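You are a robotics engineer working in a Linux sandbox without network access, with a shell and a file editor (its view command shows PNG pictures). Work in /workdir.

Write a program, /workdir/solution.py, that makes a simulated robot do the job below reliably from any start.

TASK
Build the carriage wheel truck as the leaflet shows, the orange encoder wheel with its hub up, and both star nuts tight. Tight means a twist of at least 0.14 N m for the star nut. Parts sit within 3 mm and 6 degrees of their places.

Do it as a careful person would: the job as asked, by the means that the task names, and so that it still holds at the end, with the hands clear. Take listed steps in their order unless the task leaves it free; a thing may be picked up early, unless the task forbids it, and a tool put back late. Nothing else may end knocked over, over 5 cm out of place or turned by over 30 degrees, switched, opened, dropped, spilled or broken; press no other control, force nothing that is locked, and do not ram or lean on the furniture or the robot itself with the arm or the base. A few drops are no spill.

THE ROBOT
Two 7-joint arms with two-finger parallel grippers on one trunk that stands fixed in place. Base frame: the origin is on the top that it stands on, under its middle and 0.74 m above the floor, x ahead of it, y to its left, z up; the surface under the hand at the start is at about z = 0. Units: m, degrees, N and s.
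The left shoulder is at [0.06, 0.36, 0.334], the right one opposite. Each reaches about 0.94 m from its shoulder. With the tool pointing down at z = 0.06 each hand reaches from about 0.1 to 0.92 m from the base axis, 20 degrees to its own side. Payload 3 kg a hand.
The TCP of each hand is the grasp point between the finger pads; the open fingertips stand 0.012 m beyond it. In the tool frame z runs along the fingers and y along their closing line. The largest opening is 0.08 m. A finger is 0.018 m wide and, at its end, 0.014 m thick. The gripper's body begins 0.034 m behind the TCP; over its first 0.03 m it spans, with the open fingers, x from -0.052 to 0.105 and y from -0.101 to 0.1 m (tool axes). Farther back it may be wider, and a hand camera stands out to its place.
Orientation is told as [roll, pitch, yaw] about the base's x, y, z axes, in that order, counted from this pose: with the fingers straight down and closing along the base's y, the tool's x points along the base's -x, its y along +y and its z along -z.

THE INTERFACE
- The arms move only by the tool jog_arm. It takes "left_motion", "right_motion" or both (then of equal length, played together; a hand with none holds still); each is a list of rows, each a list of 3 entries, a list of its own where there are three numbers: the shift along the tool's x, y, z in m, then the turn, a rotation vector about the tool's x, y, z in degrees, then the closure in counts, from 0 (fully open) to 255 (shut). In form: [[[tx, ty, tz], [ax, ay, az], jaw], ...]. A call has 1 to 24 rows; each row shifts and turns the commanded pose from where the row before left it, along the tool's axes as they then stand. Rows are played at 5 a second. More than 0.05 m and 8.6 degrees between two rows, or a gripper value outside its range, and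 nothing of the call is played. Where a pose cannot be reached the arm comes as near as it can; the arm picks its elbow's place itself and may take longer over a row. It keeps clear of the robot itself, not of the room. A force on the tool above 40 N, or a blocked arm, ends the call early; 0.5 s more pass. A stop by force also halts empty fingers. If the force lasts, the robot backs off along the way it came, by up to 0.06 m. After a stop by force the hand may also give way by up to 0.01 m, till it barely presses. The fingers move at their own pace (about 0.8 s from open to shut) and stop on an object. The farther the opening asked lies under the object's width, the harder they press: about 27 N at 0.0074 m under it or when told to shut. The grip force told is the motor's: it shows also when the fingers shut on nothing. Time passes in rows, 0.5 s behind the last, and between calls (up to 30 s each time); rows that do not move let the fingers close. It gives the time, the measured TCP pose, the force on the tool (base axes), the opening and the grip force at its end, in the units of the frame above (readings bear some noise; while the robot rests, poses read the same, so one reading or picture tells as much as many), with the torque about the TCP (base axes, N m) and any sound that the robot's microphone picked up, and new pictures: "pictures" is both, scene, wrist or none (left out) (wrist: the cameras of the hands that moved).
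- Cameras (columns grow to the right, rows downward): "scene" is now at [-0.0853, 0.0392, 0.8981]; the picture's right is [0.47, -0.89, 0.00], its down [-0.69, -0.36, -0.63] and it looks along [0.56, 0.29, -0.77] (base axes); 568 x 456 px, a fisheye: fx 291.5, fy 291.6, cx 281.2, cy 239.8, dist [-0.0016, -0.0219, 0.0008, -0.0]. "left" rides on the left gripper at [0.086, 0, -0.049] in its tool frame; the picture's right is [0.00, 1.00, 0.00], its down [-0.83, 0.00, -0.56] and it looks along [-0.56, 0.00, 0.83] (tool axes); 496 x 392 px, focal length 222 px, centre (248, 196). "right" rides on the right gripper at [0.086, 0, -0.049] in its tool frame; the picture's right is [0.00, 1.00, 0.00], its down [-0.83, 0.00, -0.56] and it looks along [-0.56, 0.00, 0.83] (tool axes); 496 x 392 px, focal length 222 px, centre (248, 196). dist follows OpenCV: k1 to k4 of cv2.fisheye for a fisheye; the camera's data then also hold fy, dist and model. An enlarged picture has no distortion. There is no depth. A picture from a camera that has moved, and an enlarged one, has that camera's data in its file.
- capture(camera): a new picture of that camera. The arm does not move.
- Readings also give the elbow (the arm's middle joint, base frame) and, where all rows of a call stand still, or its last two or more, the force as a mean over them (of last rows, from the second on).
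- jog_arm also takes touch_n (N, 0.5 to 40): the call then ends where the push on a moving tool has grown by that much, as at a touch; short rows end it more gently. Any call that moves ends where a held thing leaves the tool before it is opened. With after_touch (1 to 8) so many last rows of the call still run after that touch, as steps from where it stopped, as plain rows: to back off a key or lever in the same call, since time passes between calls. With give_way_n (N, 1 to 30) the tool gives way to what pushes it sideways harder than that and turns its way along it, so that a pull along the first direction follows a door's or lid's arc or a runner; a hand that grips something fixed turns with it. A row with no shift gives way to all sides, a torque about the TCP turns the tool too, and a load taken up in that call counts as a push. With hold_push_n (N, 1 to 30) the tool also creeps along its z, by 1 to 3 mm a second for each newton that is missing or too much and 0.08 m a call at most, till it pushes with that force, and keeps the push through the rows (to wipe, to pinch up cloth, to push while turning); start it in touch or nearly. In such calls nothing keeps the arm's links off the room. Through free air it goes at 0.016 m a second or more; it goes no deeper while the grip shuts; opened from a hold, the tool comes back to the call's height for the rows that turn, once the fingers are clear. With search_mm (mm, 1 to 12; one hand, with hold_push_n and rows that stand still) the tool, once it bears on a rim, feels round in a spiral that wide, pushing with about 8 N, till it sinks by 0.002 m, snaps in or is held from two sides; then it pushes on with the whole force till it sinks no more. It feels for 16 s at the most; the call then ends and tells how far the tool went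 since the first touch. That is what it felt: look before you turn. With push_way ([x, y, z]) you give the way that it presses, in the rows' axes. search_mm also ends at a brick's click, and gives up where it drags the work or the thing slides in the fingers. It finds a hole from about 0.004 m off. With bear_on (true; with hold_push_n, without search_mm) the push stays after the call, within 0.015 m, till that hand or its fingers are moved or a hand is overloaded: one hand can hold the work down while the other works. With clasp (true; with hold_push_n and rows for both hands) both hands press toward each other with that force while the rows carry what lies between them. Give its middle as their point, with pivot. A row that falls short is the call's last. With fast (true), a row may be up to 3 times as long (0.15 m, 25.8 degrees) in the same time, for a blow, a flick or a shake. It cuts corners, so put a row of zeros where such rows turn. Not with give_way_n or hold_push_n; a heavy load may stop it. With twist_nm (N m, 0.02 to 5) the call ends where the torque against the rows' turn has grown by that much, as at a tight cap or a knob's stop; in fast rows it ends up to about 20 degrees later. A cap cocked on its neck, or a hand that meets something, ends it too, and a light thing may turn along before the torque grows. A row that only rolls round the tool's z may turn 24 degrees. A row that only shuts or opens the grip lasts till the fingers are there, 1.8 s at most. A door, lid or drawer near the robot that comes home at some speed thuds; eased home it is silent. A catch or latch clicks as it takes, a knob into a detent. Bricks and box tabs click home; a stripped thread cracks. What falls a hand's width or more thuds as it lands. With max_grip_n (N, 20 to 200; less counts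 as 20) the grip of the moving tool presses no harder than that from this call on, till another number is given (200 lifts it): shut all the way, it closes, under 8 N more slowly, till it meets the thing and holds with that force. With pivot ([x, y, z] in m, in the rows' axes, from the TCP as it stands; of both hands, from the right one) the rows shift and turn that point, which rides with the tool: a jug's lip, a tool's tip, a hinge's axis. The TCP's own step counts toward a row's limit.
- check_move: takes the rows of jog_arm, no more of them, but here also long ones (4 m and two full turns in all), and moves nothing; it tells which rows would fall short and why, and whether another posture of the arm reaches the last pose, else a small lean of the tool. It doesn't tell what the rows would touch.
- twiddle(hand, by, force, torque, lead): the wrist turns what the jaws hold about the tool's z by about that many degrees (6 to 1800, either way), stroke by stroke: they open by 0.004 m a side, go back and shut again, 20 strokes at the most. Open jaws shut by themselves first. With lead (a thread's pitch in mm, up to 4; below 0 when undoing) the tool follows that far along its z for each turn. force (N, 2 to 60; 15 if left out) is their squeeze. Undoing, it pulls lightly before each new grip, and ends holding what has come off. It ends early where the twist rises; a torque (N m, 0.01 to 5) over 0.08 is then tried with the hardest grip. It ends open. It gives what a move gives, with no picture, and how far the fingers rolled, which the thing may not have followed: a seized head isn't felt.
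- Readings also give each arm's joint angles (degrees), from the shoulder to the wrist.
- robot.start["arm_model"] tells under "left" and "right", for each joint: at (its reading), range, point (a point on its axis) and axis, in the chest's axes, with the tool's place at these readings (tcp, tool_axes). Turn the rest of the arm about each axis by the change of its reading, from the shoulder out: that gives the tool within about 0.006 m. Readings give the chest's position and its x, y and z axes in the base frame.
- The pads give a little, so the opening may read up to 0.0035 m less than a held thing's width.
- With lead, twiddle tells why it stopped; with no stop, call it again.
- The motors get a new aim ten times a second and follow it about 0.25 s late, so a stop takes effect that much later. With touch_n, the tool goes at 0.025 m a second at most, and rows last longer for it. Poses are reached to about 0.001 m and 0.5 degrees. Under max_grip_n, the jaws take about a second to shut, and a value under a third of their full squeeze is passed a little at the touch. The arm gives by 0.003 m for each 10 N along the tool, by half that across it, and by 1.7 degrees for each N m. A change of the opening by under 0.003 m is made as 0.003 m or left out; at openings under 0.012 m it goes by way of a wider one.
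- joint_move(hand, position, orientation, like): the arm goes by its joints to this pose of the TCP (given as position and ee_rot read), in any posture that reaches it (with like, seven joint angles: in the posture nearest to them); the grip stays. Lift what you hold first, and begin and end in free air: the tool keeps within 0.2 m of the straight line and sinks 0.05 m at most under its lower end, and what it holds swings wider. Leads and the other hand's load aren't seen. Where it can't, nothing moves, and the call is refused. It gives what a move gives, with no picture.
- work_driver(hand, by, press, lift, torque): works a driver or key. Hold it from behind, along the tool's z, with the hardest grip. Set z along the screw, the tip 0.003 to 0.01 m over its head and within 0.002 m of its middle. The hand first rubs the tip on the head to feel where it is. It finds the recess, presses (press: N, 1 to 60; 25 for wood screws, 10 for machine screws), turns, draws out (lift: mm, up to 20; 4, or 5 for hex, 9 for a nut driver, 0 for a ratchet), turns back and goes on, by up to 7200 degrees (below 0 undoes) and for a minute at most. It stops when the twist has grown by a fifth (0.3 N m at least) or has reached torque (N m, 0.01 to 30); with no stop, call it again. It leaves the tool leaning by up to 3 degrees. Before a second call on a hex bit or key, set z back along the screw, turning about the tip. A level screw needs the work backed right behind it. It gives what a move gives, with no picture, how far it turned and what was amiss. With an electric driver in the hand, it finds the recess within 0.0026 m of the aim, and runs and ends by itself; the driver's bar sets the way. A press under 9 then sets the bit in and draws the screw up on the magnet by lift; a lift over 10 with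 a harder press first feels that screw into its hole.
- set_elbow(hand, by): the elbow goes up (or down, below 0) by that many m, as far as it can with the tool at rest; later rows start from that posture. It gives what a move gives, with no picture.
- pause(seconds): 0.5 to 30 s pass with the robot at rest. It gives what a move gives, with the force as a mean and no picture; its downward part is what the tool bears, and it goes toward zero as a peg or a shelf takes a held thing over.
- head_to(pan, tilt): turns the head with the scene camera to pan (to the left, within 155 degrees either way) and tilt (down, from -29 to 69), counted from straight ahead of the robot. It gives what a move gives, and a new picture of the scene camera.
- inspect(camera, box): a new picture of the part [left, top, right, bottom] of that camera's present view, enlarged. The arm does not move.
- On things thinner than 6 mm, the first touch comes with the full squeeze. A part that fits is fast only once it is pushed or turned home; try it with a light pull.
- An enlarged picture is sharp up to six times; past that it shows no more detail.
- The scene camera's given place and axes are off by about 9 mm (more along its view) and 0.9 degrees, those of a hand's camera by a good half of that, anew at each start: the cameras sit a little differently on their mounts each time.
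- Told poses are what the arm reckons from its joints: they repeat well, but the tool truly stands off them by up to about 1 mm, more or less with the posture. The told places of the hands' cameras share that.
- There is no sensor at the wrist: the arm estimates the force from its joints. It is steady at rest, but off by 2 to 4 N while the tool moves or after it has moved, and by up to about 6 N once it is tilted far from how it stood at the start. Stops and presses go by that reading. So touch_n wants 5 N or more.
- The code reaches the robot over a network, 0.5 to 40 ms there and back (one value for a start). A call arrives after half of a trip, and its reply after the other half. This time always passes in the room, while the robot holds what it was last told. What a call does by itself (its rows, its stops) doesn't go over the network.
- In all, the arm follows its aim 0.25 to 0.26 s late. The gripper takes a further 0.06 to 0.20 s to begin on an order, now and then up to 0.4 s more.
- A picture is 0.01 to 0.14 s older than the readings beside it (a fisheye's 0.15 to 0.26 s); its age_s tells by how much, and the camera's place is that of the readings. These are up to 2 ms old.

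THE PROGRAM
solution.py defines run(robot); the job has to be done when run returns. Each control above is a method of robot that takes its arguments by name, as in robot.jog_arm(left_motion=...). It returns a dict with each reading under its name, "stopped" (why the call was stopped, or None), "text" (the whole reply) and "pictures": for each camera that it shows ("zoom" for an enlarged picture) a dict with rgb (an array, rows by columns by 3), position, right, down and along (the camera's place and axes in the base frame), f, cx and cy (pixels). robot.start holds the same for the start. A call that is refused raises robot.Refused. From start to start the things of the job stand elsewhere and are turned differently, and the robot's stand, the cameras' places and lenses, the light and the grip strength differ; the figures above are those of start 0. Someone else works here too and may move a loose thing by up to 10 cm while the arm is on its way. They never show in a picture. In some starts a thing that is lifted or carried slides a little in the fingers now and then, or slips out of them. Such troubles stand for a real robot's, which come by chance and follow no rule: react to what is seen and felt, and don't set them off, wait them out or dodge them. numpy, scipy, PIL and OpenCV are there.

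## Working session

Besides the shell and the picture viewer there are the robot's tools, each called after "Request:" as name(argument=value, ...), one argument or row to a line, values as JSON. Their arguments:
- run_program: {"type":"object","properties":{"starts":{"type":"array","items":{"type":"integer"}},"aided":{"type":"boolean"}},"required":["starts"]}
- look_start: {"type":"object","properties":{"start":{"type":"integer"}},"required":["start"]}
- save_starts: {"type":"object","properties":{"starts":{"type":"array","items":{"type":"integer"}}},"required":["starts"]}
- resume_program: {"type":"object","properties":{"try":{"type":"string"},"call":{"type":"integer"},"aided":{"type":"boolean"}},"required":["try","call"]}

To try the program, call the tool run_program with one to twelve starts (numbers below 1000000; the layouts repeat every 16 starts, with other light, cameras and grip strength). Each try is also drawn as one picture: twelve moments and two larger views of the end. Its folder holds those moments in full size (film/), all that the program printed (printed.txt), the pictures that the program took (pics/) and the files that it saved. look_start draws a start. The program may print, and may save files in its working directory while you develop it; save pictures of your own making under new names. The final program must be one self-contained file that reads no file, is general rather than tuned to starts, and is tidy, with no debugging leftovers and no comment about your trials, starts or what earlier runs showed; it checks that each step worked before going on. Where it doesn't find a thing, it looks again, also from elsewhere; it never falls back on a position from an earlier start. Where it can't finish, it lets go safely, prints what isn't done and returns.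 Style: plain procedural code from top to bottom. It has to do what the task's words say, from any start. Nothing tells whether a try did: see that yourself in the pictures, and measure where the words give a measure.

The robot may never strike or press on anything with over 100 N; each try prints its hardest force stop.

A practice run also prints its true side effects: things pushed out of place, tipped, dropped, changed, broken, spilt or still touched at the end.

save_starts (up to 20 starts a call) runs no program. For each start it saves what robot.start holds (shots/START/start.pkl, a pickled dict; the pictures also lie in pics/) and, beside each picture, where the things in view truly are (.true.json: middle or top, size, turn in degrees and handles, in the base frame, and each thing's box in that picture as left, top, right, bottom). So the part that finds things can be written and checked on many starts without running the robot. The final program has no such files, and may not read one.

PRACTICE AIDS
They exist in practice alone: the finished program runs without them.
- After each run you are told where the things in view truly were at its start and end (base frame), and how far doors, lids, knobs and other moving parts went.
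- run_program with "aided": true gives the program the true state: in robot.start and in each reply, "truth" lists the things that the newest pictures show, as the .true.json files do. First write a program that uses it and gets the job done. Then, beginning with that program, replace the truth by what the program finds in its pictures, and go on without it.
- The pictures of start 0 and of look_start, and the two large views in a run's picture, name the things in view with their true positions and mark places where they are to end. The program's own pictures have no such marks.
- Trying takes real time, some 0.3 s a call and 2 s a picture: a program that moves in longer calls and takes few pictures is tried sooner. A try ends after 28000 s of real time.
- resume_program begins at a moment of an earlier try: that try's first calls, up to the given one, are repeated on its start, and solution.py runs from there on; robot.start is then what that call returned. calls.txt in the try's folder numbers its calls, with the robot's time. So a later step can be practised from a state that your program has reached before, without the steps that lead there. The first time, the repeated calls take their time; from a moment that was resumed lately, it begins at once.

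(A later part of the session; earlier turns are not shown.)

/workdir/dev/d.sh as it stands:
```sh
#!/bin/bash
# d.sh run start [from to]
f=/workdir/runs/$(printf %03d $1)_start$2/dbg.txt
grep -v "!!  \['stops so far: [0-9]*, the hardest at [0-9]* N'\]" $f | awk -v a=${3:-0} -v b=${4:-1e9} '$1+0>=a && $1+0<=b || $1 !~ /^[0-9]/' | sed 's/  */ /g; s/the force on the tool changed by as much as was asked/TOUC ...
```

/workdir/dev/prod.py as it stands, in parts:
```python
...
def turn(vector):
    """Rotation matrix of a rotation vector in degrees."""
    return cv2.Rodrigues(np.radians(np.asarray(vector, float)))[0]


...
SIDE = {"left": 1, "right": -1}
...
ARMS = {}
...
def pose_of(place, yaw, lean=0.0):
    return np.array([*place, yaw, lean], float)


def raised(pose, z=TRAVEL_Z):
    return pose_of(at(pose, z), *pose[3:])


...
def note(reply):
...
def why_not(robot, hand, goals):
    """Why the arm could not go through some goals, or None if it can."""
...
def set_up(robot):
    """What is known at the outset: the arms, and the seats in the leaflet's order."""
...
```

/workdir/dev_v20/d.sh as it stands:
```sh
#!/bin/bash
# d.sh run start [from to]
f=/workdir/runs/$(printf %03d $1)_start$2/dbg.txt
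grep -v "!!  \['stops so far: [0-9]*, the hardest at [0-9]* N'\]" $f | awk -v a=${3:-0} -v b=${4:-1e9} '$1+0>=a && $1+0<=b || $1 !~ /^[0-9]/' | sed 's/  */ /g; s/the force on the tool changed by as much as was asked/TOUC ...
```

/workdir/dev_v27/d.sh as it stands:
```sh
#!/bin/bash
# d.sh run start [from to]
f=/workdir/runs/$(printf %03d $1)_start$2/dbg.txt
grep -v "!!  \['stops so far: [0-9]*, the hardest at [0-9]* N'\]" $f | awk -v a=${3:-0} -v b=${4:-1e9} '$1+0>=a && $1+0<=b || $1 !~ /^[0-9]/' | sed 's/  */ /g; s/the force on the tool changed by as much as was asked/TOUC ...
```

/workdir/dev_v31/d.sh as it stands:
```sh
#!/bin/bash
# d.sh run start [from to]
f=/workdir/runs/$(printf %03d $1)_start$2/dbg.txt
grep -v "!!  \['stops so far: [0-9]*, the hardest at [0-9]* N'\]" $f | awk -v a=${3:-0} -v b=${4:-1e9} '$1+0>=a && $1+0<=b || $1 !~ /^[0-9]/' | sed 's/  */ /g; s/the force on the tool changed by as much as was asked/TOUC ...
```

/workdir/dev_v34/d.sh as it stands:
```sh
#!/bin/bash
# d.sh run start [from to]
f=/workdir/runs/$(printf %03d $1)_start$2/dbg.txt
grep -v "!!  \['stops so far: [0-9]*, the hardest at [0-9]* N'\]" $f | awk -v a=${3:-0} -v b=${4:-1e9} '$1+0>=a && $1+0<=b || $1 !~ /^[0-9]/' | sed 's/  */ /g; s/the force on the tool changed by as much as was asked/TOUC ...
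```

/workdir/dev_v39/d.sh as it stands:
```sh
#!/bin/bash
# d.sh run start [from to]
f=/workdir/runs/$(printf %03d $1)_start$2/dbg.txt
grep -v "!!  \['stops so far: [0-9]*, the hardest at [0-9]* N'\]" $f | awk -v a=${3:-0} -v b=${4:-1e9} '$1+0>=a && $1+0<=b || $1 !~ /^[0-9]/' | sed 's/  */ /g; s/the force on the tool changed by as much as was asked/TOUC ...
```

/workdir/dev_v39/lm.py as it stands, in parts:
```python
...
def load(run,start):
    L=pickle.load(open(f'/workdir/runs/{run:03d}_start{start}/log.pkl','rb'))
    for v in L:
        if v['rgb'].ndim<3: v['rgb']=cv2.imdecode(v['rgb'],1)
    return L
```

```bash
cd /workdir/dev; cat p3_fit.py; sed -n 300,335p p8_job.py; cat x_res.py x_stuck.py x_log.py mkd.sh
```

```text
# ---------------------------------------------------------------- fitting edge models to pictures
# A model is a list of edges. An edge has sample points, its direction there, the way in which
# its colour channel falls off, and the channel's name ("any" is a step in lightness either way).

def channel(rgb, name):
    """A colour channel, measured against the brightness round about."""
    r, g, b = np.moveaxis(rgb.astype(np.float32), -1, 0)
    light = (r + g + b) / 3
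    value = {"green": (g - r) / 2, "warm": (r - b) / 2, "dark": -light}.get(name, light)
    return value / (cv2.GaussianBlur(light, (0, 0), 20) + 12)


def line_edge(a, b, outward, colour, count):
    a, b = np.array(a, float), np.array(b, float)
    points = a + np.linspace(0, 1, count)[:, None] * (b - a)
    return points, np.tile(b - a, (count, 1)), np.tile(np.array(outward, float), (count, 1)), colour


def arc_edge(radius, z, colour, start=0.0, span=360.0, count=40, centre=(0.0, 0.0)):
    angle = np.radians(start + span * (np.arange(count) + 0.5) / count)
    out = np.stack([np.cos(angle), np.sin(angle), 0 * angle], 1)
    return at(centre, z) + radius * out, np.cross(UP, out), out, colour


def rim_edge(eye, radius, z, chamfer, colour, span=150.0, count=36):
    """The outline of a chamfered cylinder: the far side of its top, or at z = 0 the near side of its foot."""
    way = 1 if z > 0 else -1
    points, tangents, out, _ = arc_edge(radius, z, colour, bearing(-way * eye) - span / 2, span, count)
    facing = ((eye - points) * (out + way * UP)).sum(1) > 0
    return points - chamfer * np.where((facing == (way > 0))[:, None], way * UP, out), tangents, out, colour


def strongest_step(image, pixels, normals, reach, either_way):
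    """Offset and size of the steepest fall of an image along each normal."""
    s = np.arange(-reach - 3, reach + 3.01, 0.5)
    along = normals[:, ::-1] * [-1, 1]
    profile = 0
    for k in range(-2, 3):
        grid = ((pixels + k * along - 0.5)[:, None] + s[:, None] * normals[:, None]).astype(np.float32)
        profile = profile + cv2.remap(image, grid[..., 0], grid[..., 1], cv2.INTER_LINEAR,
                                      borderMode=cv2.BORDER_REPLICATE) / 5
    fall = -gaussian_filter1d(profile, 1.6, axis=1, order=1)
    fall = np.abs(fall) if either_way else fall
    i = fall[:, 6:-6].argmax(1) + 6
    a, b, c = (fall[np.arange(len(i)), i + k] for k in (-1, 0, 1))
    offset = s[i] + 0.5 * np.clip(0.5 * (a - c) / np.minimum(a - 2 * b + c, -1e-9), -1, 1)
    return offset, 2 * b * ((b >= a) & (b >= c))


def drawn_edges(view, model, place, axes):
    """Each edge of a placed model in a view: its visible points, their pixels and normals, its channel."""
    for points, tangents, outward, colour in model((view["place"] - place) @ axes):
        world = points @ axes.T + place
        pixels = project(view, world)
        tangent = project(view, world + 1e-3 * tangents @ axes.T) - pixels
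        normals = tangent[:, ::-1] * [1, -1] / np.linalg.norm(tangent, axis=1, keepdims=True).clip(1e-12)
        normals *= np.sign(((project(view, world + 1e-5 * outward @ axes.T) - pixels) * normals).sum(1))[:, None]
        seen = inside(view, pixels, 5) & ~hidden_by_fingers(view, world)
        if seen.any():
            if colour not in view:
                view[colour] = channel(view["rgb"], colour)
            yield points[seen], pixels[seen], normals[seen], colour


def match_edges(view, model, place, axes, reach):
    """Pairs a placed model's points with edge pixels. Also tells how many points were sought."""
    found, sought = [(np.zeros((0, 3)), np.zeros((0, 2)), np.zeros((0, 2)))], 0
    for points, pixels, normals, colour in drawn_edges(view, model, place, axes):
        offset, size = strongest_step(view[colour], pixels, normals, reach, colour == "any")
        hits = pixels + offset[:, None] * normals
        good = (size > 0.02) & inside(view, hits, 4)
        found.append((points[good], hits[good], normals[good]))
        sought += len(points)
    return [np.vstack(column) for column in zip(*found)], sought


def edge_share(view, model, place, axes):
    """The share of a placed model's points that lie on an edge."""
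    (points, hits, normals), sought = match_edges(view, model, place, axes, 3)
    misfit = ((project(view, points @ axes.T + place) - hits) * normals).sum(1)
    return (np.abs(misfit) < 1.5).sum() / max(20, sought)


def hidden_by_fingers(view, points):
    """Which points lie behind the fingers of the hand that carries the camera."""
    hidden = np.zeros(len(points), bool)
    if "tool" in view:
        place, axes, opening = view["tool"]
        eye = (view["place"] - place) @ axes
        rays = (points - place) @ axes - eye
        for x in (0.0095, 0.003, -0.003, -0.0095):
            t = (x - eye[0]) / np.minimum(rays[:, 0], -1e-6)
            y, z = np.abs(eye[1] + t * rays[:, 1]) - opening / 2, eye[2] + t * rays[:, 2]
            splay = np.maximum(0, -0.006 - z)
            hidden |= (t < 1) & (z < 0.0125) & (y > -0.0006 + 0.6 * splay) & (y < 0.016 + splay)
    return hidden


def fit_pose(sights, place, axes, spread, reaches, centre=(0, 0, 0)):
    """Fits a rigid pose to edges in (view, model) pairs.

    spread: how far the start may be off, as a shift (m) and a turn about centre (degrees).
    reaches: the search widths in pixels, round by round.
    Returns the place, the axes and the share of the model's points that lie on an edge.
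    """
    spread = np.array(spread, float)
    pivot = place + axes @ centre

    def pose(x):
        rotation = turn(x[3:] * spread[3:])
        return pivot + rotation @ (place - pivot) + x[:3] * spread[:3], rotation @ axes

    def misfit(x):
        p, a = pose(x)
        return np.concatenate([((project(view, points @ a.T + p) - hits) * normals).sum(1)
                               for (view, _), ((points, hits, normals), _) in zip(sights, pairs)])

    x = np.zeros(6)
    for reach in reaches:
        pairs = [match_edges(view, model, *pose(x), reach) for view, model in sights]
        for scale in np.maximum(0.6, reach * np.array([0.4, 0.2, 0.1, 0.1])):
            r = misfit(x)
            slopes = np.stack([(misfit(x + 1e-3 * e) - r) / 1e-3 for e in np.eye(6)], 1)
            weight = 0.25 / (scale ** 2 + r ** 2)
            x = x - np.linalg.solve(slopes.T @ (slopes * weight[:, None]) + np.eye(6), slopes.T @ (weight * r) + x)
    share = (np.abs(misfit(x)) < 1.5).sum() / max(20, sum(sought for _, sought in pairs))
    return (*pose(x), share)


def slide_onto_edges(view, model, poses, reach):
    """Shifts each of some trial poses across a view. Returns the one with the most of the model on edges."""
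    shifts = np.stack(np.meshgrid(*[np.arange(-reach, reach + 1, 2)] * 2), -1).reshape(-1, 2)
    height, width = view["rgb"].shape[:2]
    slopes, best = {}, (-np.inf, *poses[0])
    for place, axes in poses:
        score = np.zeros(len(shifts))
        for _, pixels, normals, colour in drawn_edges(view, model, place, axes):
            if colour not in slopes:
                slopes[colour] = np.dstack(np.gradient(cv2.GaussianBlur(view[colour], (0, 0), 1.5))[::-1])
            u, v = np.moveaxis((pixels + shifts[:, None]).astype(int), -1, 0)
            fall = -(slopes[colour][v.clip(0, height - 1), u.clip(0, width - 1)] * normals).sum(-1)
            score += np.tanh((np.abs(fall) if colour == "any" else fall) / 0.05).sum(1)
        if score.max() > best[0]:
            depth = (place - view["place"]) @ view["axes"][:, 2]
            best = score.max(), place + view["axes"][:, :2] @ shifts[score.argmax()] * depth / view["f"], axes
    return best[1:]
        raise Trouble(f"the {kind} is no longer there")
    grasp[:3] = grasp_pose(part, yaw, lean, offset)[:3]
    aim(robot, hand, np.zeros(3), backed(grasp, 0.035)[:3], 0.0006)
    shift(robot, hand, grasp[:3] - arm["place"], touch_n=9)
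    if arm["place"][2] > grasp[2] + 0.003:
        raise Trouble(f"the fingers did not get round the {kind}")
    gripped = grip(robot, hand, kind, 200)
    forget(part)
    upright = tool_axes(arm["pose"][3], arm["pose"][4] - slant(part["tilt"][:, 2], yaw))
    arm["held"] = dict(kind=kind, place=(part["place"] - arm["place"]) @ arm["axes"] * [1, 0, 1], share=0.6,
                       axes=upright.T @ turn([0, 0, part["yaw"] if kind == "nut" else arm["pose"][3]]))
    if not gripped:
        raise Trouble(f"the {kind} is not gripped as it should be")
    see_held(robot, hand)
    near_post = kind == "bar" and apart(grasp, (0, 0)) < 0.2
    away = pose_of(part["place"] / np.linalg.norm(part["place"]) * 0.025 * near_post, 0)
    rise(robot, hand, backed(grasp, 0.03) + away, raised(backed(grasp, 0.06), TRAVEL_Z + part["place"][2]) + away)
    return hand


def holding_pose(held, place, yaw):
    """The pose that holds the part upright with its underside at a place."""
    lean = upright_lean(held)
    return pose_of(place - tool_axes(yaw, lean) @ held["place"], yaw, lean)


def seat_options(hand, seat):
    """Ranked ways to put the held part on: above the stud, and as far down as the hand's body lets it go."""
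    held, place = ARMS[hand]["held"], seat_place(seat)
    skew = bearing(tool_axes(0, upright_lean(held)) @ held["axes"][:, 0])
    options = []
    for yaw in yaws_at(hand, place, 180 if seat["kind"] == "bar" else None, WORLD["plate"][1] - skew):
        down = holding_pose(held, place + 0.003 * UP, yaw)
        options.append([raised(down), raised(down, max(down[2], STUD_TOP - 0.029))])
    return rank(hand, options, ARMS[hand]["opening"] + 0.006, obstacles())

_sv=survey
def survey(robot):
    if not ST.get('res'):
        ST['res']=1
        for s in WORLD['seats'][:FILLED]: s['filled']=s['done']=True
        WORLD['dropped']|=set(DROPPED)
    return _sv(robot)
_fl=fill
def fill(robot,seat):
    i=[k for k,s in enumerate(WORLD['seats']) if s is seat][0]
    if FILLED<=i<UPTO: _fl(robot,seat)
_run2=run
def run(robot):
    if not all(h in (robot.start.get('pictures') or {}) for h in SIDE):
        robot.start['pictures']={h:robot.capture(camera=h)['pictures'][h] for h in SIDE}
    _run2(robot)
_cv=clear_view
def clear_view(robot):
    if not ST.get('stuck'):
        ST['stuck']=1
        ARMS['right']['parked']=True
        ARMS['left'].update(jaw=255,held=dict(kind='spacer',place=np.array([0,0,0.0135]),axes=TOOL_DOWN.T,share=0.9))
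        WORLD.update(plate=(np.array([0.3174,0.0867,0.0009]),91.9),leaflet=(np.array([0.527,0.2,0]),1.0),
            loose=[new_part(k,np.array([x,y,0]),a,3) for k,x,y,a in (('encoder',0.282,-0.368,0),('bar',0.446,-0.015,113),('nut',0.193,0.124,0),('nut',0.139,0.008,0))])
        for s in WORLD['seats'][:FILLED]: s['filled']=s['done']=True
        raise Trouble('test')
    park(robot,'left')
    # the right arm's joint move, too
    use(robot,'right');move(robot,'right',pose_of((0.33,-0.25,0.12),-60,15))
    global find_way
    keep=find_way;find_way=lambda *a:None
    unfold(robot,'right');find_way=keep
    print('right after unfold',ST['last']['right_joint angles'],ARMS['right']['pose'].round(3))
    park(robot,'right')


import pickle,functools,traceback,time,builtins,re
np.set_printoptions(suppress=True,precision=2,linewidth=220)
LOG=[];CTX=[];DBG=[];ST=dict(t=0,checks=0,truth=[],calls=0)
def dbg(*a): DBG.append('%6.1f #%d '%(ST['t'],ST['calls'])+'  '*len(CTX)+' '.join(str(x) for x in a))
def print(*a):
    dbg('>>>',*a)
    builtins.print('%.0f'%ST['t'],*a)
def _ctx(name,after=None,quiet=False):
    f=globals()[name]
    def g(*a,**k):
        if not quiet: dbg(name,*[x if isinstance(x,str) else (x.get('kind'),x.get('stud','')) for x in a if isinstance(x,(str,dict)) and (isinstance(x,str) or 'kind' in x)])
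        CTX.append(name)
        try: r=f(*a,**k)
        finally: CTX.pop()
        if after: after(r,*a,**k)
        return r
    globals()[name]=g
def _pose(p): return '[%.1f %.1f %.1f y%.1f l%.1f]'%(*(p[:3]*1000),*p[3:])
_note=note
def note(r):
    ST['t']=r.get('time_s',ST['t']);ST['truth']=r.get('truth') or ST['truth']
    ex=[l for l in r['text'].split('\n') if l and not l.startswith(('left_','right_','chest','head pan','time_s','truth','stops so far')) and 'joints allow' not in l and 'picture' not in l]
    r2=_note(r)
    if ex or r.get('stopped'):
        dbg('!!',r.get('stopped') if r.get('stopped') and not any(r['stopped'] in e for e in ex) else '',[e[:230].replace("; the commanded pose now lies on the row's line, as far along as the tool got",'') for e in ex],[(_pose(a['pose']),a['opening'],r[h+'_force']) for h,a in ARMS.items() if not a['parked']])
    ST['last']=r
    for h in ARMS: ST['low']=min(ST.get('low',9),r[h+'_elbow'][2])
    return r2
_hv=hand_view
def hand_view(robot,hand,*a,**k):
    v=_hv(robot,hand,*a,**k);arm=ARMS[hand]
    LOG.append(dict(v,tag='/'.join(CTX[-2:]),h=hand,t=ST['t'],mount=arm['mount'],held=arm['held'] and dict(arm['held']),plate=WORLD['plate'],fits=[]));v['id']=len(LOG)-1
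    return v
_fp=fit_pose
def fit_pose(sights,*a,**k):
    r=_fp(sights,*a,**k)
    if 'id' in sights[0][0]: LOG[sights[0][0]['id']]['fits'].append(r)
    return r
def _sh(): return 'v%d sh %s'%(len(LOG)-1,' '.join('%.2f'%f[2] for f in LOG[-1]['fits'][-2:]))
for n in ('survey','look_about','pick','put_on','put_down','recover','tighten','look_down','find_lost','fill','let_go','thread_on','topple','turn_over'): _ctx(n)
_ctx('study',lambda r,rb,p:dbg('studied',p['kind'],p['place']*1000,'up',p['tilt'][:,2],p['perched'],'v%d'%(len(LOG)-1),' '.join('%.2f'%f[2] for f in LOG[-1]['fits'])))
_of=overturned_fits
def overturned_fits(v,p):
    r=list(_of(v,p));dbg('fits',p['kind'],p['place']*1000,'v%d'%v['id'],' '.join('%.2f'%f[2] for f in LOG[-1]['fits']),[((f[1]*1000).round(),f[2].round(2)) for f in r]);return r
_ctx('take_stock',lambda r,*a:dbg('stock',len(LOG)-1,' '.join('%s(%.0f,%.0f)%.1f'%(p['kind'][:3],*(p['place'][:2]*1000),p['score']) for p in r)),True)
_ctx('calibrate',lambda r,rb,h:dbg('calibrated',h,(ARMS[h]['mount'][0]-CAMERA_PLACE)*1000,turn_vector(ARMS[h]['mount'][1]@CAMERA_AXES.T),_sh()),True)
_ctx('see_plate',lambda r,rb,h:dbg('plate',h,WORLD['plate'][0]*1000,'%.2f'%WORLD['plate'][1],_sh()),True)
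_ctx('see_part',lambda r,rb,h,p,*a:dbg('part',r,p['kind'],p['place']*1000,'%.1f'%p['yaw'],_sh()),True)
_ctx('see_held',lambda r,rb,h:dbg('held',r,ARMS[h]['held']['place']*1000,'lean %.1f'%upright_lean(ARMS[h]['held']),'skew %.2f'%bearing(tool_axes(0,upright_lean(ARMS[h]['held']))@ARMS[h]['held']['axes'][:,0]),'w',ARMS[h]['opening'],_sh()),True)
_ctx('see_seat',lambda r,rb,h,s:dbg('seat',s['kind'],None if r is None else '%.2f'%(r*1000),'v%d sh %.2f'%(len(LOG)-1,max(f[2] for f in LOG[-1]['fits']))),True)
_ctx('go_to_best',lambda r,rb,h,k:dbg('goto',h,r and _pose(r[-1]),'of',len(k),'checks',ST['checks'],'elbows',[np.round(np.array(ST['last'][x+'_elbow'])*100).astype(int).tolist() for x in ARMS]),True)
_ctx('plate_stays',lambda r,rb,h:dbg('stays',r,(LOG[-1]['fits'][-1][0]-WORLD['plate'][0])@tool_axes(ARMS[h]['pose'][3])*1000,_sh()),True)
_ctx('lower',lambda r,rb,h,z,*a:dbg('lowered',_pose(ARMS[h]['pose']),'to %.1f'%(z*1e3)),True)
_ctx('slide_bar',lambda r,rb,p,s:dbg('slid to',p['place']*1000,p['yaw']))
_ctx('aim',lambda r,rb,h,p,t,tol:dbg('aim',(ARMS[h]['place']+ARMS[h]['axes']@p-t)*1000),True)
class _R:
    def __init__(s,r): s.r=r;s.start=r.start;s.Refused=r.Refused
    def __getattr__(s,n):
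        f=getattr(s.r,n)
        def g(**k):
            r=f(**k);ST['calls']+=1
            if n=='twiddle': dbg('twiddle',_pose(ARMS[k['hand']]['pose']),'->',r[k['hand']+'_position'],r[k['hand']+'_moment'])
            if n=='check_move':
                ST['checks']+=1
                if 'short' in r['text'] and VERBOSE: dbg('chk',r['text'][:230])
            return r
        return g
VERBOSE=False
_run=run
def run(robot):
    t0=time.time()
    try: _run(_R(robot))
    except Exception: DBG.append(traceback.format_exc());raise
    finally:
        builtins.print('real %.0f cpu %.0f pics %d checks %d calls %d elbow %.2f'%(time.time()-t0,time.process_time(),len(LOG),ST['checks'],ST['calls'],ST.get('low',9)))
        for v in LOG: v['rgb']=cv2.imencode('.jpg',v['rgb'],[1,97,cv2.IMWRITE_JPEG_SAMPLING_FACTOR,cv2.IMWRITE_JPEG_SAMPLING_FACTOR_444])[1]
        pickle.dump(LOG,open('log.pkl','wb'));open('dbg.txt','w').write('\n'.join(DBG)+'\n')
#!/bin/bash
cd /workdir/dev; cat p1_head.py p2_geom.py p3_fit.py p3m_models.py p4_find.py p5_arm.py p6_plan.py p7_look.py p8_job.py > prod.py; cat prod.py x_log.py "$@" > ../solution.py; python3 -m pyflakes prod.py 2>/dev/null; python3 -c "import ast;ast.parse(open('/workdir/solution.py').read())"; wc -l prod.py
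```

```bash
cd /workdir/dev; W=220 ./d.sh 054 153 | head -150 | tail -70; sed -n 470,500p ../runs/054_start153/calls.txt | cut -c1-250
```

```text
470 423.7 s check_move
471 423.7 s check_move
472 423.7 s check_move
473 423.8 s check_move
474 423.8 s check_move
475 423.8 s check_move
476 423.9 s check_move
477 423.9 s check_move
478 423.9 s check_move
479 423.9 s check_move
480 424.0 s check_move
481 424.0 s check_move
482 424.7 s jog_arm
483 425.5 s jog_arm
484 426.5 s pause
485 426.5 s check_move
486 426.6 s check_move
487 426.6 s check_move
488 426.6 s check_move
489 426.6 s check_move
490 426.7 s check_move
491 426.7 s check_move
492 426.7 s check_move
493 426.8 s check_move
494 426.8 s check_move
495 426.8 s check_move
496 426.8 s check_move
497 426.9 s check_move
498 427.6 s jog_arm
499 428.6 s pause
500 428.7 s check_movegrep: /workdir/runs/044_start153/dbg.txt: No such file or directory
```

```bash
cd /workdir/dev; cat d.sh; ls ../runs/054_start153 | head; grep -n "" ../runs/054_start153/dbg.txt | awk -F'[: ]+' '$2>395 && $2<436' | cut -c1-420
```

```text
#!/bin/bash
# d.sh run start [from to]
f=/workdir/runs/$(printf %03d $1)_start$2/dbg.txt
grep -v "!!  \['stops so far: [0-9]*, the hardest at [0-9]* N'\]" $f | awk -v a=${3:-0} -v b=${4:-1e9} '$1+0>=a && $1+0<=b || $1 !~ /^[0-9]/' | sed 's/  */ /g; s/the force on the tool changed by as much as was asked/TOUCH/; s/stopped in row/row/' | cut -c1-${W:-200}
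calls.txt
dbg.txt
film
film.png
log.pkl
pics
printed.txt
solution.py
193: 395.2 #440   !!  ['right hand out of reach, approached as far as the arm can: row 1 (row 1: joint 4 at its end (1 is at the shoulder); short by 0.024 m and 0.0 degrees)'] [('[321.3 -230.5 70.4 y101.6 l-0.2]', 0.0268, [-0.3, 1.6, -1.3])]
194: 395.2 #440 >>> Trouble: the arm fell short.
195: 395.2 #440 recover
196: 397.6 #444 fill ('encoder', 0)
197: 397.6 #444   pick ('encoder', 0)
198: 397.6 #444     look_about
199: 402.4 #447       goto right [341.2 -54.0 135.0 y2.5 l0.0] of 58 checks 86 elbows [[-2, 38, 65], [12, -30, 65]]
200: 403.4 #449     plate right [291.86 -56.44   0.23] 92.53 v84 sh 0.64 0.64
201: 407.8 #451     goto right [321.3 -231.0 24.9 y131.3 l-0.0] of 45 checks 87 elbows [[-2, 38, 65], [10, -47, 64]]
202: 408.8 #453     stock 85 enc(324,-234)1.5 nut(302,-323)2.1
203: 408.8 #454     part True encoder [ 321.91 -230.98   -0.1 ] -0.0 v86 sh 0.99
204: 411.8 #456     !!  ['right hand out of reach, approached as far as the arm can: row 1 (row 1: joint 4 at its end (1 is at the shoulder); short by 0.008 m and 0.0 degrees)'] [('[322.2 -231.5 67.6 y131.5 l-0.0]', 0.0268, [-1.0, 0.8, -0.3])]
205: 412.9 #458     part True encoder [ 321.42 -231.12   -0.02] -0.0 v87 sh 0.99
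206: 419.1 #464     aim [0.28 0.32 0.02]
207: 423.5 #468     held True [-0.82  0.01 25.08] lean -0.0 skew 0.00 w 0.0151 v88 sh 0.97
208: 424.7 #482     !!  ["right hand out of reach, approached as far as the arm can: row 1 (row 1: the arm would meet the robot's body; short by 0.005 m and 0.0 degrees)"] [('[321.3 -230.8 49.7 y131.1 l0.1]', 0.0151, [-0.6, 1.6, -1.7])]
209: 425.5 #483     !!  ["right hand out of reach, approached as far as the arm can: row 1 (row 1: the arm would meet the robot's body; short by 0.035 m and 0.0 degrees)"] [('[321.4 -230.8 49.6 y131.1 l0.1]', 0.0151, [-0.4, 1.2, -1.1])]
210: 425.5 #483 >>> Trouble: the arm fell short.
211: 425.5 #483 recover
212: 427.6 #498   !!  ["right hand out of reach, approached as far as the arm can: row 1 (row 1: the arm would meet the robot's body; short by 0.035 m and 0.0 degrees)"] [('[321.3 -230.8 49.6 y131.1 l0.1]', 0.0151, [-0.4, 1.2, -1.2])]
213: 427.6 #498 >>> Trouble: the arm fell short.
214: 427.6 #498 recover
215: 429.8 #513   !!  ["right hand out of reach, approached as far as the arm can: row 1 (row 1: the arm would meet the robot's body; short by 0.035 m and 0.0 degrees)"] [('[321.4 -230.8 49.6 y131.1 l0.1]', 0.0151, [-0.3, 1.2, -1.1])]
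216: 429.8 #513 >>> Trouble: the arm fell short.
217: 429.8 #513 recover
218: 431.9 #528   !!  ["right hand out of reach, approached as far as the arm can: row 1 (row 1: the arm would meet the robot's body; short by 0.035 m and 0.0 degrees)"] [('[321.3 -230.8 49.6 y131.1 l0.1]', 0.0151, [-0.4, 1.2, -1.2])]
219: 431.9 #528 >>> Trouble: the arm fell short.
220: 431.9 #528 recover
221: 434.0 #543   !!  ["right hand out of reach, approached as far as the arm can: row 1 (row 1: the arm would meet the robot's body; short by 0.035 m and 0.0 degrees)"] [('[321.4 -230.8 49.6 y131.1 l0.1]', 0.0151, [-0.3, 1.2, -1.2])]
222: 434.0 #543 >>> Trouble: the arm fell short.
223: 434.0 #543 recover
```

```bash
cd /workdir/dev; sed -n 175,193p ../runs/054_start153/dbg.txt | cut -c1-330; cat > x_probe.py <<'E'
def run(robot):
    if not all(h in (robot.start.get('pictures') or {}) for h in SIDE):
        robot.start['pictures']={h:robot.capture(camera=h)['pictures'][h] for h in SIDE}
    set_up(robot); h='right'; arm=ARMS[h]; arm['jaw']=255
    P=builtins.print
    P(robot.start['right_joint angles'],robot.start['right_elbow'],arm['pose'])
    P([ (j['at'],j['range']) for j in (robot.start.get('arm_model') or {}).get('right',{}).get('joints',[])] if robot.start.get('arm_model') else None)
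    p=arm['pose'].copy()
    def t(name,goals):
        r=why_not(robot,h,goals); P(name,'OK' if not r else r[:260].replace('\n',' '))
    t('up',[raised(p)])
    for d in (0.03,0.06):
        for w in range(0,360,45):
            t(f'shift {d} {w}',[raised(p)+pose_of(d*turn([0,0,w])[:,0],0)])
    for l in (-15,-8,8,15): t(f'lean {l}',[raised(p)+pose_of((0,0,0),0,l)])
    for y in (-60,-30,30): t(f'yaw {y}',[raised(p)+pose_of((0,0,0),y,0)])
    for w in range(0,360,45): t(f'level {w}',[p+pose_of(0.02*turn([0,0,w])[:,0],0)])
    for by in (0.05,-0.05,-0.1):
        try:
            r=note(robot.set_elbow(hand=h,by=by)); P('elbow',by,r['right_joint angles'],r['right_elbow'],arm['pose'],r['text'][:200]); t('up',[raised(p)])
        except Exception as e: P(by,e)
E
./mkd.sh x_probe.py
```

```text
 370.5 #401     look_about
 374.7 #404     goto right [322.0 -230.0 25.0 y71.4 l0.0] of 45 checks 66 elbows [[-2, 38, 65], [11, -50, 63]]
 375.8 #406     stock 79 enc(323,-231)1.6 nut(302,-319)2.0
 375.8 #407     part True encoder [ 321.25 -230.88   -0.03] 0.0 v80 sh 1.00
 377.9 #409     !!  ["right hand out of reach, approached as far as the arm can: row 1 (row 1: the arm would meet the robot's body; short by 0.011 m and 0.0 degrees)"] [('[320.9 -231.3 70.3 y71.6 l0.0]', 0.0268, [-0.4, 0.0, -0.5])]
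 377.9 #409 >>> Trouble: the arm fell short.
 377.9 #409 recover
 380.4 #413 fill ('encoder', 0)
 380.4 #413   pick ('encoder', 0)
 380.4 #413     look_about
 384.4 #416       goto right [341.3 -54.1 135.0 y2.5 l0.0] of 58 checks 69 elbows [[-2, 38, 65], [12, -30, 65]]
 385.5 #418     plate right [291.55 -56.47   0.19] 92.47 v81 sh 0.67 0.67
 389.0 #420     goto right [321.3 -230.9 25.0 y101.3 l0.0] of 45 checks 70 elbows [[-2, 38, 65], [10, -48, 64]]
 390.0 #422     stock 82 enc(323,-235)1.5 nut(302,-323)2.0
 390.0 #423     part True encoder [ 321.32 -231.01   -0.08] 0.0 v83 sh 0.97
 392.8 #425     !!  ['right hand out of reach, approached as far as the arm can: row 1 (row 1: joint 4 at its end (1 is at the shoulder); short by 0.009 m and 0.0 degrees)'] [('[321.1 -230.5 68.6 y101.6 l-0.2]', 0.0268, [-0.5, 1.5, -0.5])]
 392.8 #425 >>> Trouble: the arm fell short.
 392.8 #425 recover
 395.2 #440   !!  ['right hand out of reach, approached as far as the arm can: row 1 (row 1: joint 4 at its end (1 is at the shoulder); short by 0.024 m and 0.0 degrees)'] [('[321.3 -230.5 70.4 y101.6 l-0.2]', 0.0268, [-0.3, 1.6, -1.3])]
1880 prod.py
```

Request:
resume_program(
  try="054_start153",
  call=483,
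)

```text
start 153: the program ran to its end; ended at 429 s after 40 calls; force stops 0; side effects: wt encoder is still touched; picture: runs/055_start153/film.png
truly, at the start (base frame, m): truck plate middle [0.293, -0.056, 0.038], turned -87.0 degrees; grooved wheel middle [0.4, -0.189, 0.009], turned 63.0 degrees; brass spacer middle [0.358, -0.303, 0.005], turned -142.0 degrees; grooved wheel middle [0.279, -0.496, 0.009], turned 156.0 degrees; encoder wheel middle [0.322, -0.231, 0.013], turned -11.0 degrees; keeper bar middle [0.423, -0.035, 0.005], turned -81.0 degrees; star nut middle [0.331, 0.298, 0.008], turned 11.0 degrees; star nut middle [0.298, -0.325, 0.008], turned 99.0 degrees; leaflet middle [0.614, -0.065, 0.133], turned -75.0 degrees
truly, at the end (base frame, m): truck plate middle [0.293, -0.056, 0.038], turned -87.0 degrees; brass spacer middle [0.29, 0.024, 0.019], turned 25.0 degrees; grooved wheel middle [0.297, -0.136, 0.033], turned 108.0 degrees; brass spacer middle [0.297, -0.136, 0.047], turned -173.0 degrees; grooved wheel middle [0.29, 0.024, 0.033], turned -129.0 degrees; encoder wheel middle [0.322, -0.23, 0.037], turned -12.0 degrees; keeper bar middle [0.423, -0.035, 0.005], turned -81.0 degrees; star nut middle [0.331, 0.298, 0.008], turned 11.0 degrees; star nut middle [0.298, -0.325, 0.008], turned 99.0 degrees; leaflet middle [0.614, -0.065, 0.133], turned -75.0 degrees; eyelet bar middle [0.42, 0.85, 0.014], turned -96.0 degrees
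short by 0.07 m and 8.0 degrees; another posture of the arm reaches the last pose)
lean 15 right hand would fall short: row 1 (row 1: the arm would meet the robot's body; short by 0.07 m and 16.0 degrees; another posture of the arm reaches the last pose)
yaw -60 right hand would fall short: row 1, 2 (row 1: the arm would meet the robot's body; short by 0.035 m and 30.0 degrees; another posture of the arm reaches the last pose)
yaw -30 right hand would fall short: row 1 (row 1: the arm would meet the robot's body; short by 0.07 m and 31.0 degrees; another posture of the arm reaches the last pose)
yaw 30 right hand would fall short: row 1 (row 1: the arm would meet the robot's body; short by 0.07 m and 31.0 degrees; another posture of the arm reaches the last pose)
level 0 OK
level 45 OK
level 90 OK
level 135 OK
level 180 right hand would fall short: row 1 (row 1: the arm would meet the robot's body; short by 0.019 m and 0.0 degrees; another posture of the arm reaches the last pose)
level 225 OK
level 270 OK
level 315 OK
elbow 0.05 [150.2, -11.3, -141.1, 167.4, -64.0, 7.8, -58.8] [0.194, -0.377, 0.6311] [  0.32  -0.23   0.05 131.1    0.1 ] time_s: 427.3
left_position: [0.3288, 0.701, 0.4152]
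left_ee_rot: [0.0, 0.5, 44.9]
left_force: [0.5, 0.2, 0.4]
left_moment: [0.03, -0.07, -0.03]
left_width: 0.026
left_finger_force: 0.0
left_joint ang
up right hand would fall short: row 1 (row 1: the arm would meet the robot's body; short by 0.07 m and 0.0 degrees; another posture of the arm reaches the last pose)
elbow -0.05 [150.2, -11.3, -141.1, 167.4, -64.0, 7.8, -58.8] [0.194, -0.377, 0.6311] [  0.32  -0.23   0.05 131.1    0.1 ] time_s: 428.1
left_position: [0.3288, 0.701, 0.4152]
left_ee_rot: [0.0, 0.5, 44.9]
left_force: [0.4, 0.1, 0.6]
left_moment: [0.05, -0.08, -0.03]
left_width: 0.026
left_finger_force: 0.1
left_joint ang
up right hand would fall short: row 1 (row 1: the arm would meet the robot's body; short by 0.07 m and 0.0 degrees; another posture of the arm reaches the last pose)
elbow -0.1 [150.2, -11.3, -141.1, 167.4, -64.0, 7.8, -58.8] [0.194, -0.377, 0.6311] [  0.32  -0.23   0.05 131.1    0.1 ] time_s: 429.0
left_position: [0.3288, 0.701, 0.4152]
left_ee_rot: [0.0, 0.5, 44.9]
left_force: [0.4, 0.4, 0.6]
left_moment: [0.02, -0.09, -0.03]
left_width: 0.026
left_finger_force: 0.2
left_joint ang
up right hand would fall short: row 1 (row 1: the arm would meet the robot's body; short by 0.07 m and 0.0 degrees; another posture of the arm reaches the last pose)
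```

```bash
cd /workdir/dev; cut -c1-200 ../runs/055_start153/printed.txt | head -30; python3 - <<'E'
import pickle,glob
f=sorted(glob.glob('/workdir/shots/*/start.pkl'))[0]
s=pickle.load(open(f,'rb')); import pprint; pprint.pprint(s['arm_model']['right'],width=200)
E
```

```text
[150.2, -11.3, -141.1, 167.4, -63.9, 7.8, -58.8] [0.194, -0.377, 0.6311] [  0.32  -0.23   0.05 131.1    0.1 ]
[]
up right hand would fall short: row 1 (row 1: the arm would meet the robot's body; short by 0.07 m and 0.0 degrees; another posture of the arm reaches the last pose)
shift 0.03 0 right hand would fall short: row 1 (row 1: the arm would meet the robot's body; short by 0.076 m and 0.0 degrees; another posture of the arm reaches the last pose)
shift 0.03 45 right hand would fall short: row 1 (row 1: the arm would meet the robot's body; short by 0.076 m and 0.0 degrees; another posture of the arm reaches the last pose)
shift 0.03 90 right hand would fall short: row 1 (row 1: the arm would meet the robot's body; short by 0.077 m and 0.0 degrees; another posture of the arm reaches the last pose)
shift 0.03 135 right hand would fall short: row 1 (row 1: the arm would meet the robot's body; short by 0.077 m and 0.0 degrees; another posture of the arm reaches the last pose)
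shift 0.03 180 right hand would fall short: row 1 (row 1: the arm would meet the robot's body; short by 0.077 m and 0.0 degrees; another posture of the arm reaches the last pose)
shift 0.03 225 right hand would fall short: row 1 (row 1: the arm would meet the robot's body; short by 0.077 m and 0.0 degrees; another posture of the arm reaches the last pose)
shift 0.03 270 right hand would fall short: row 1 (row 1: the arm would meet the robot's body; short by 0.077 m and 0.0 degrees; another posture of the arm reaches the last pose)
shift 0.03 315 right hand would fall short: row 1 (row 1: the arm would meet the robot's body; short by 0.077 m and 0.0 degrees; another posture of the arm reaches the last pose)
shift 0.06 0 OK
shift 0.06 45 OK
shift 0.06 90 right hand would fall short: row 1 (row 1: the arm would meet the robot's body; short by 0.093 m and 0.0 degrees; another posture of the arm reaches the last pose)
shift 0.06 135 right hand would fall short: row 1 (row 1: the arm would meet the robot's body; short by 0.092 m and 0.0 degrees; another posture of the arm reaches the last pose)
shift 0.06 180 right hand would fall short: row 1 (row 1: the arm would meet the robot's body; short by 0.092 m and 0.0 degrees; another posture of the arm reaches the last pose)
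shift 0.06 225 right hand would fall short: row 1 (row 1: the arm would meet the robot's body; short by 0.093 m and 0.0 degrees; another posture of the arm reaches the last pose)
shift 0.06 270 right hand would fall short: row 1 (row 1: the arm would meet the robot's body; short by 0.092 m and 0.0 degrees; another posture of the arm reaches the last pose)
shift 0.06 315 right hand would fall short: row 1 (row 1: the arm would meet the robot's body; short by 0.093 m and 0.0 degrees; another posture of the arm reaches the last pose)
lean -15 right hand would fall short: row 1 (row 1: the arm would meet the robot's body; short by 0.07 m and 16.0 degrees; another posture of the arm reaches the last pose)
lean -8 right hand would fall short: row 1 (row 1: the arm would meet the robot's body; short by 0.07 m and 8.0 degrees; another posture of the arm reaches the last pose)
lean 8 right hand would fall short: row 1 (row 1: the arm would meet the robot's body; short by 0.07 m and 8.0 degrees; another posture of the arm reaches the last pose)
lean 15 right hand would fall short: row 1 (row 1: the arm would meet the robot's body; short by 0.07 m and 16.0 degrees; another posture of the arm reaches the last pose)
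yaw -60 right hand would fall short: row 1, 2 (row 1: the arm would meet the robot's body; short by 0.035 m and 30.0 degrees; another posture of the arm reaches the last pose)
yaw -30 right hand would fall short: row 1 (row 1: the arm would meet the robot's body; short by 0.07 m and 31.0 degrees; another posture of the arm reaches the last pose)
yaw 30 right hand would fall short: row 1 (row 1: the arm would meet the robot's body; short by 0.07 m and 31.0 degrees; another posture of the arm reaches the last pose)
level 0 OK
level 45 OK
level 90 OK
level 135 OK
{'at': [10.91, 3.45, 4.97, 124.61, -0.4, 51.98, 16.06],
 'axis': [[0.0, 0.0, 1.0], [-0.1892, 0.9819, 0.0], [0.0592, 0.0114, 0.9982], [-0.2734, 0.9619, 0.0052], [0.7565, 0.2184, -0.6164], [-0.2776, 0.9607, -0.0003], [-0.0005, -0.0004, -1.0]],
 'point': [[0.06, -0.36, 0.0], [0.06, -0.36, 0.0], [0.0787, -0.3564, 0.3155], [0.1579, -0.3339, 0.3105], [0.4974, -0.2364, 0.1388], [0.4974, -0.2364, 0.1388], [0.5819, -0.212, 0.0317]],
 'range': [[-164.0, 164.0], [-99.0, 99.0], [-164.0, 164.0], [6.0, 174.0], [-164.0, 164.0], [-33.0, 179.0], [-209.0, 119.0]],
 'slides': [False, False, False, False, False, False, False],
 'tcp': [0.5819, -0.2121, -0.0683],
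 'tool_axes': [[-1.0, -0.001, 0.0005], [-0.001, 1.0, -0.0004], [-0.0005, -0.0004, -1.0]]}
```

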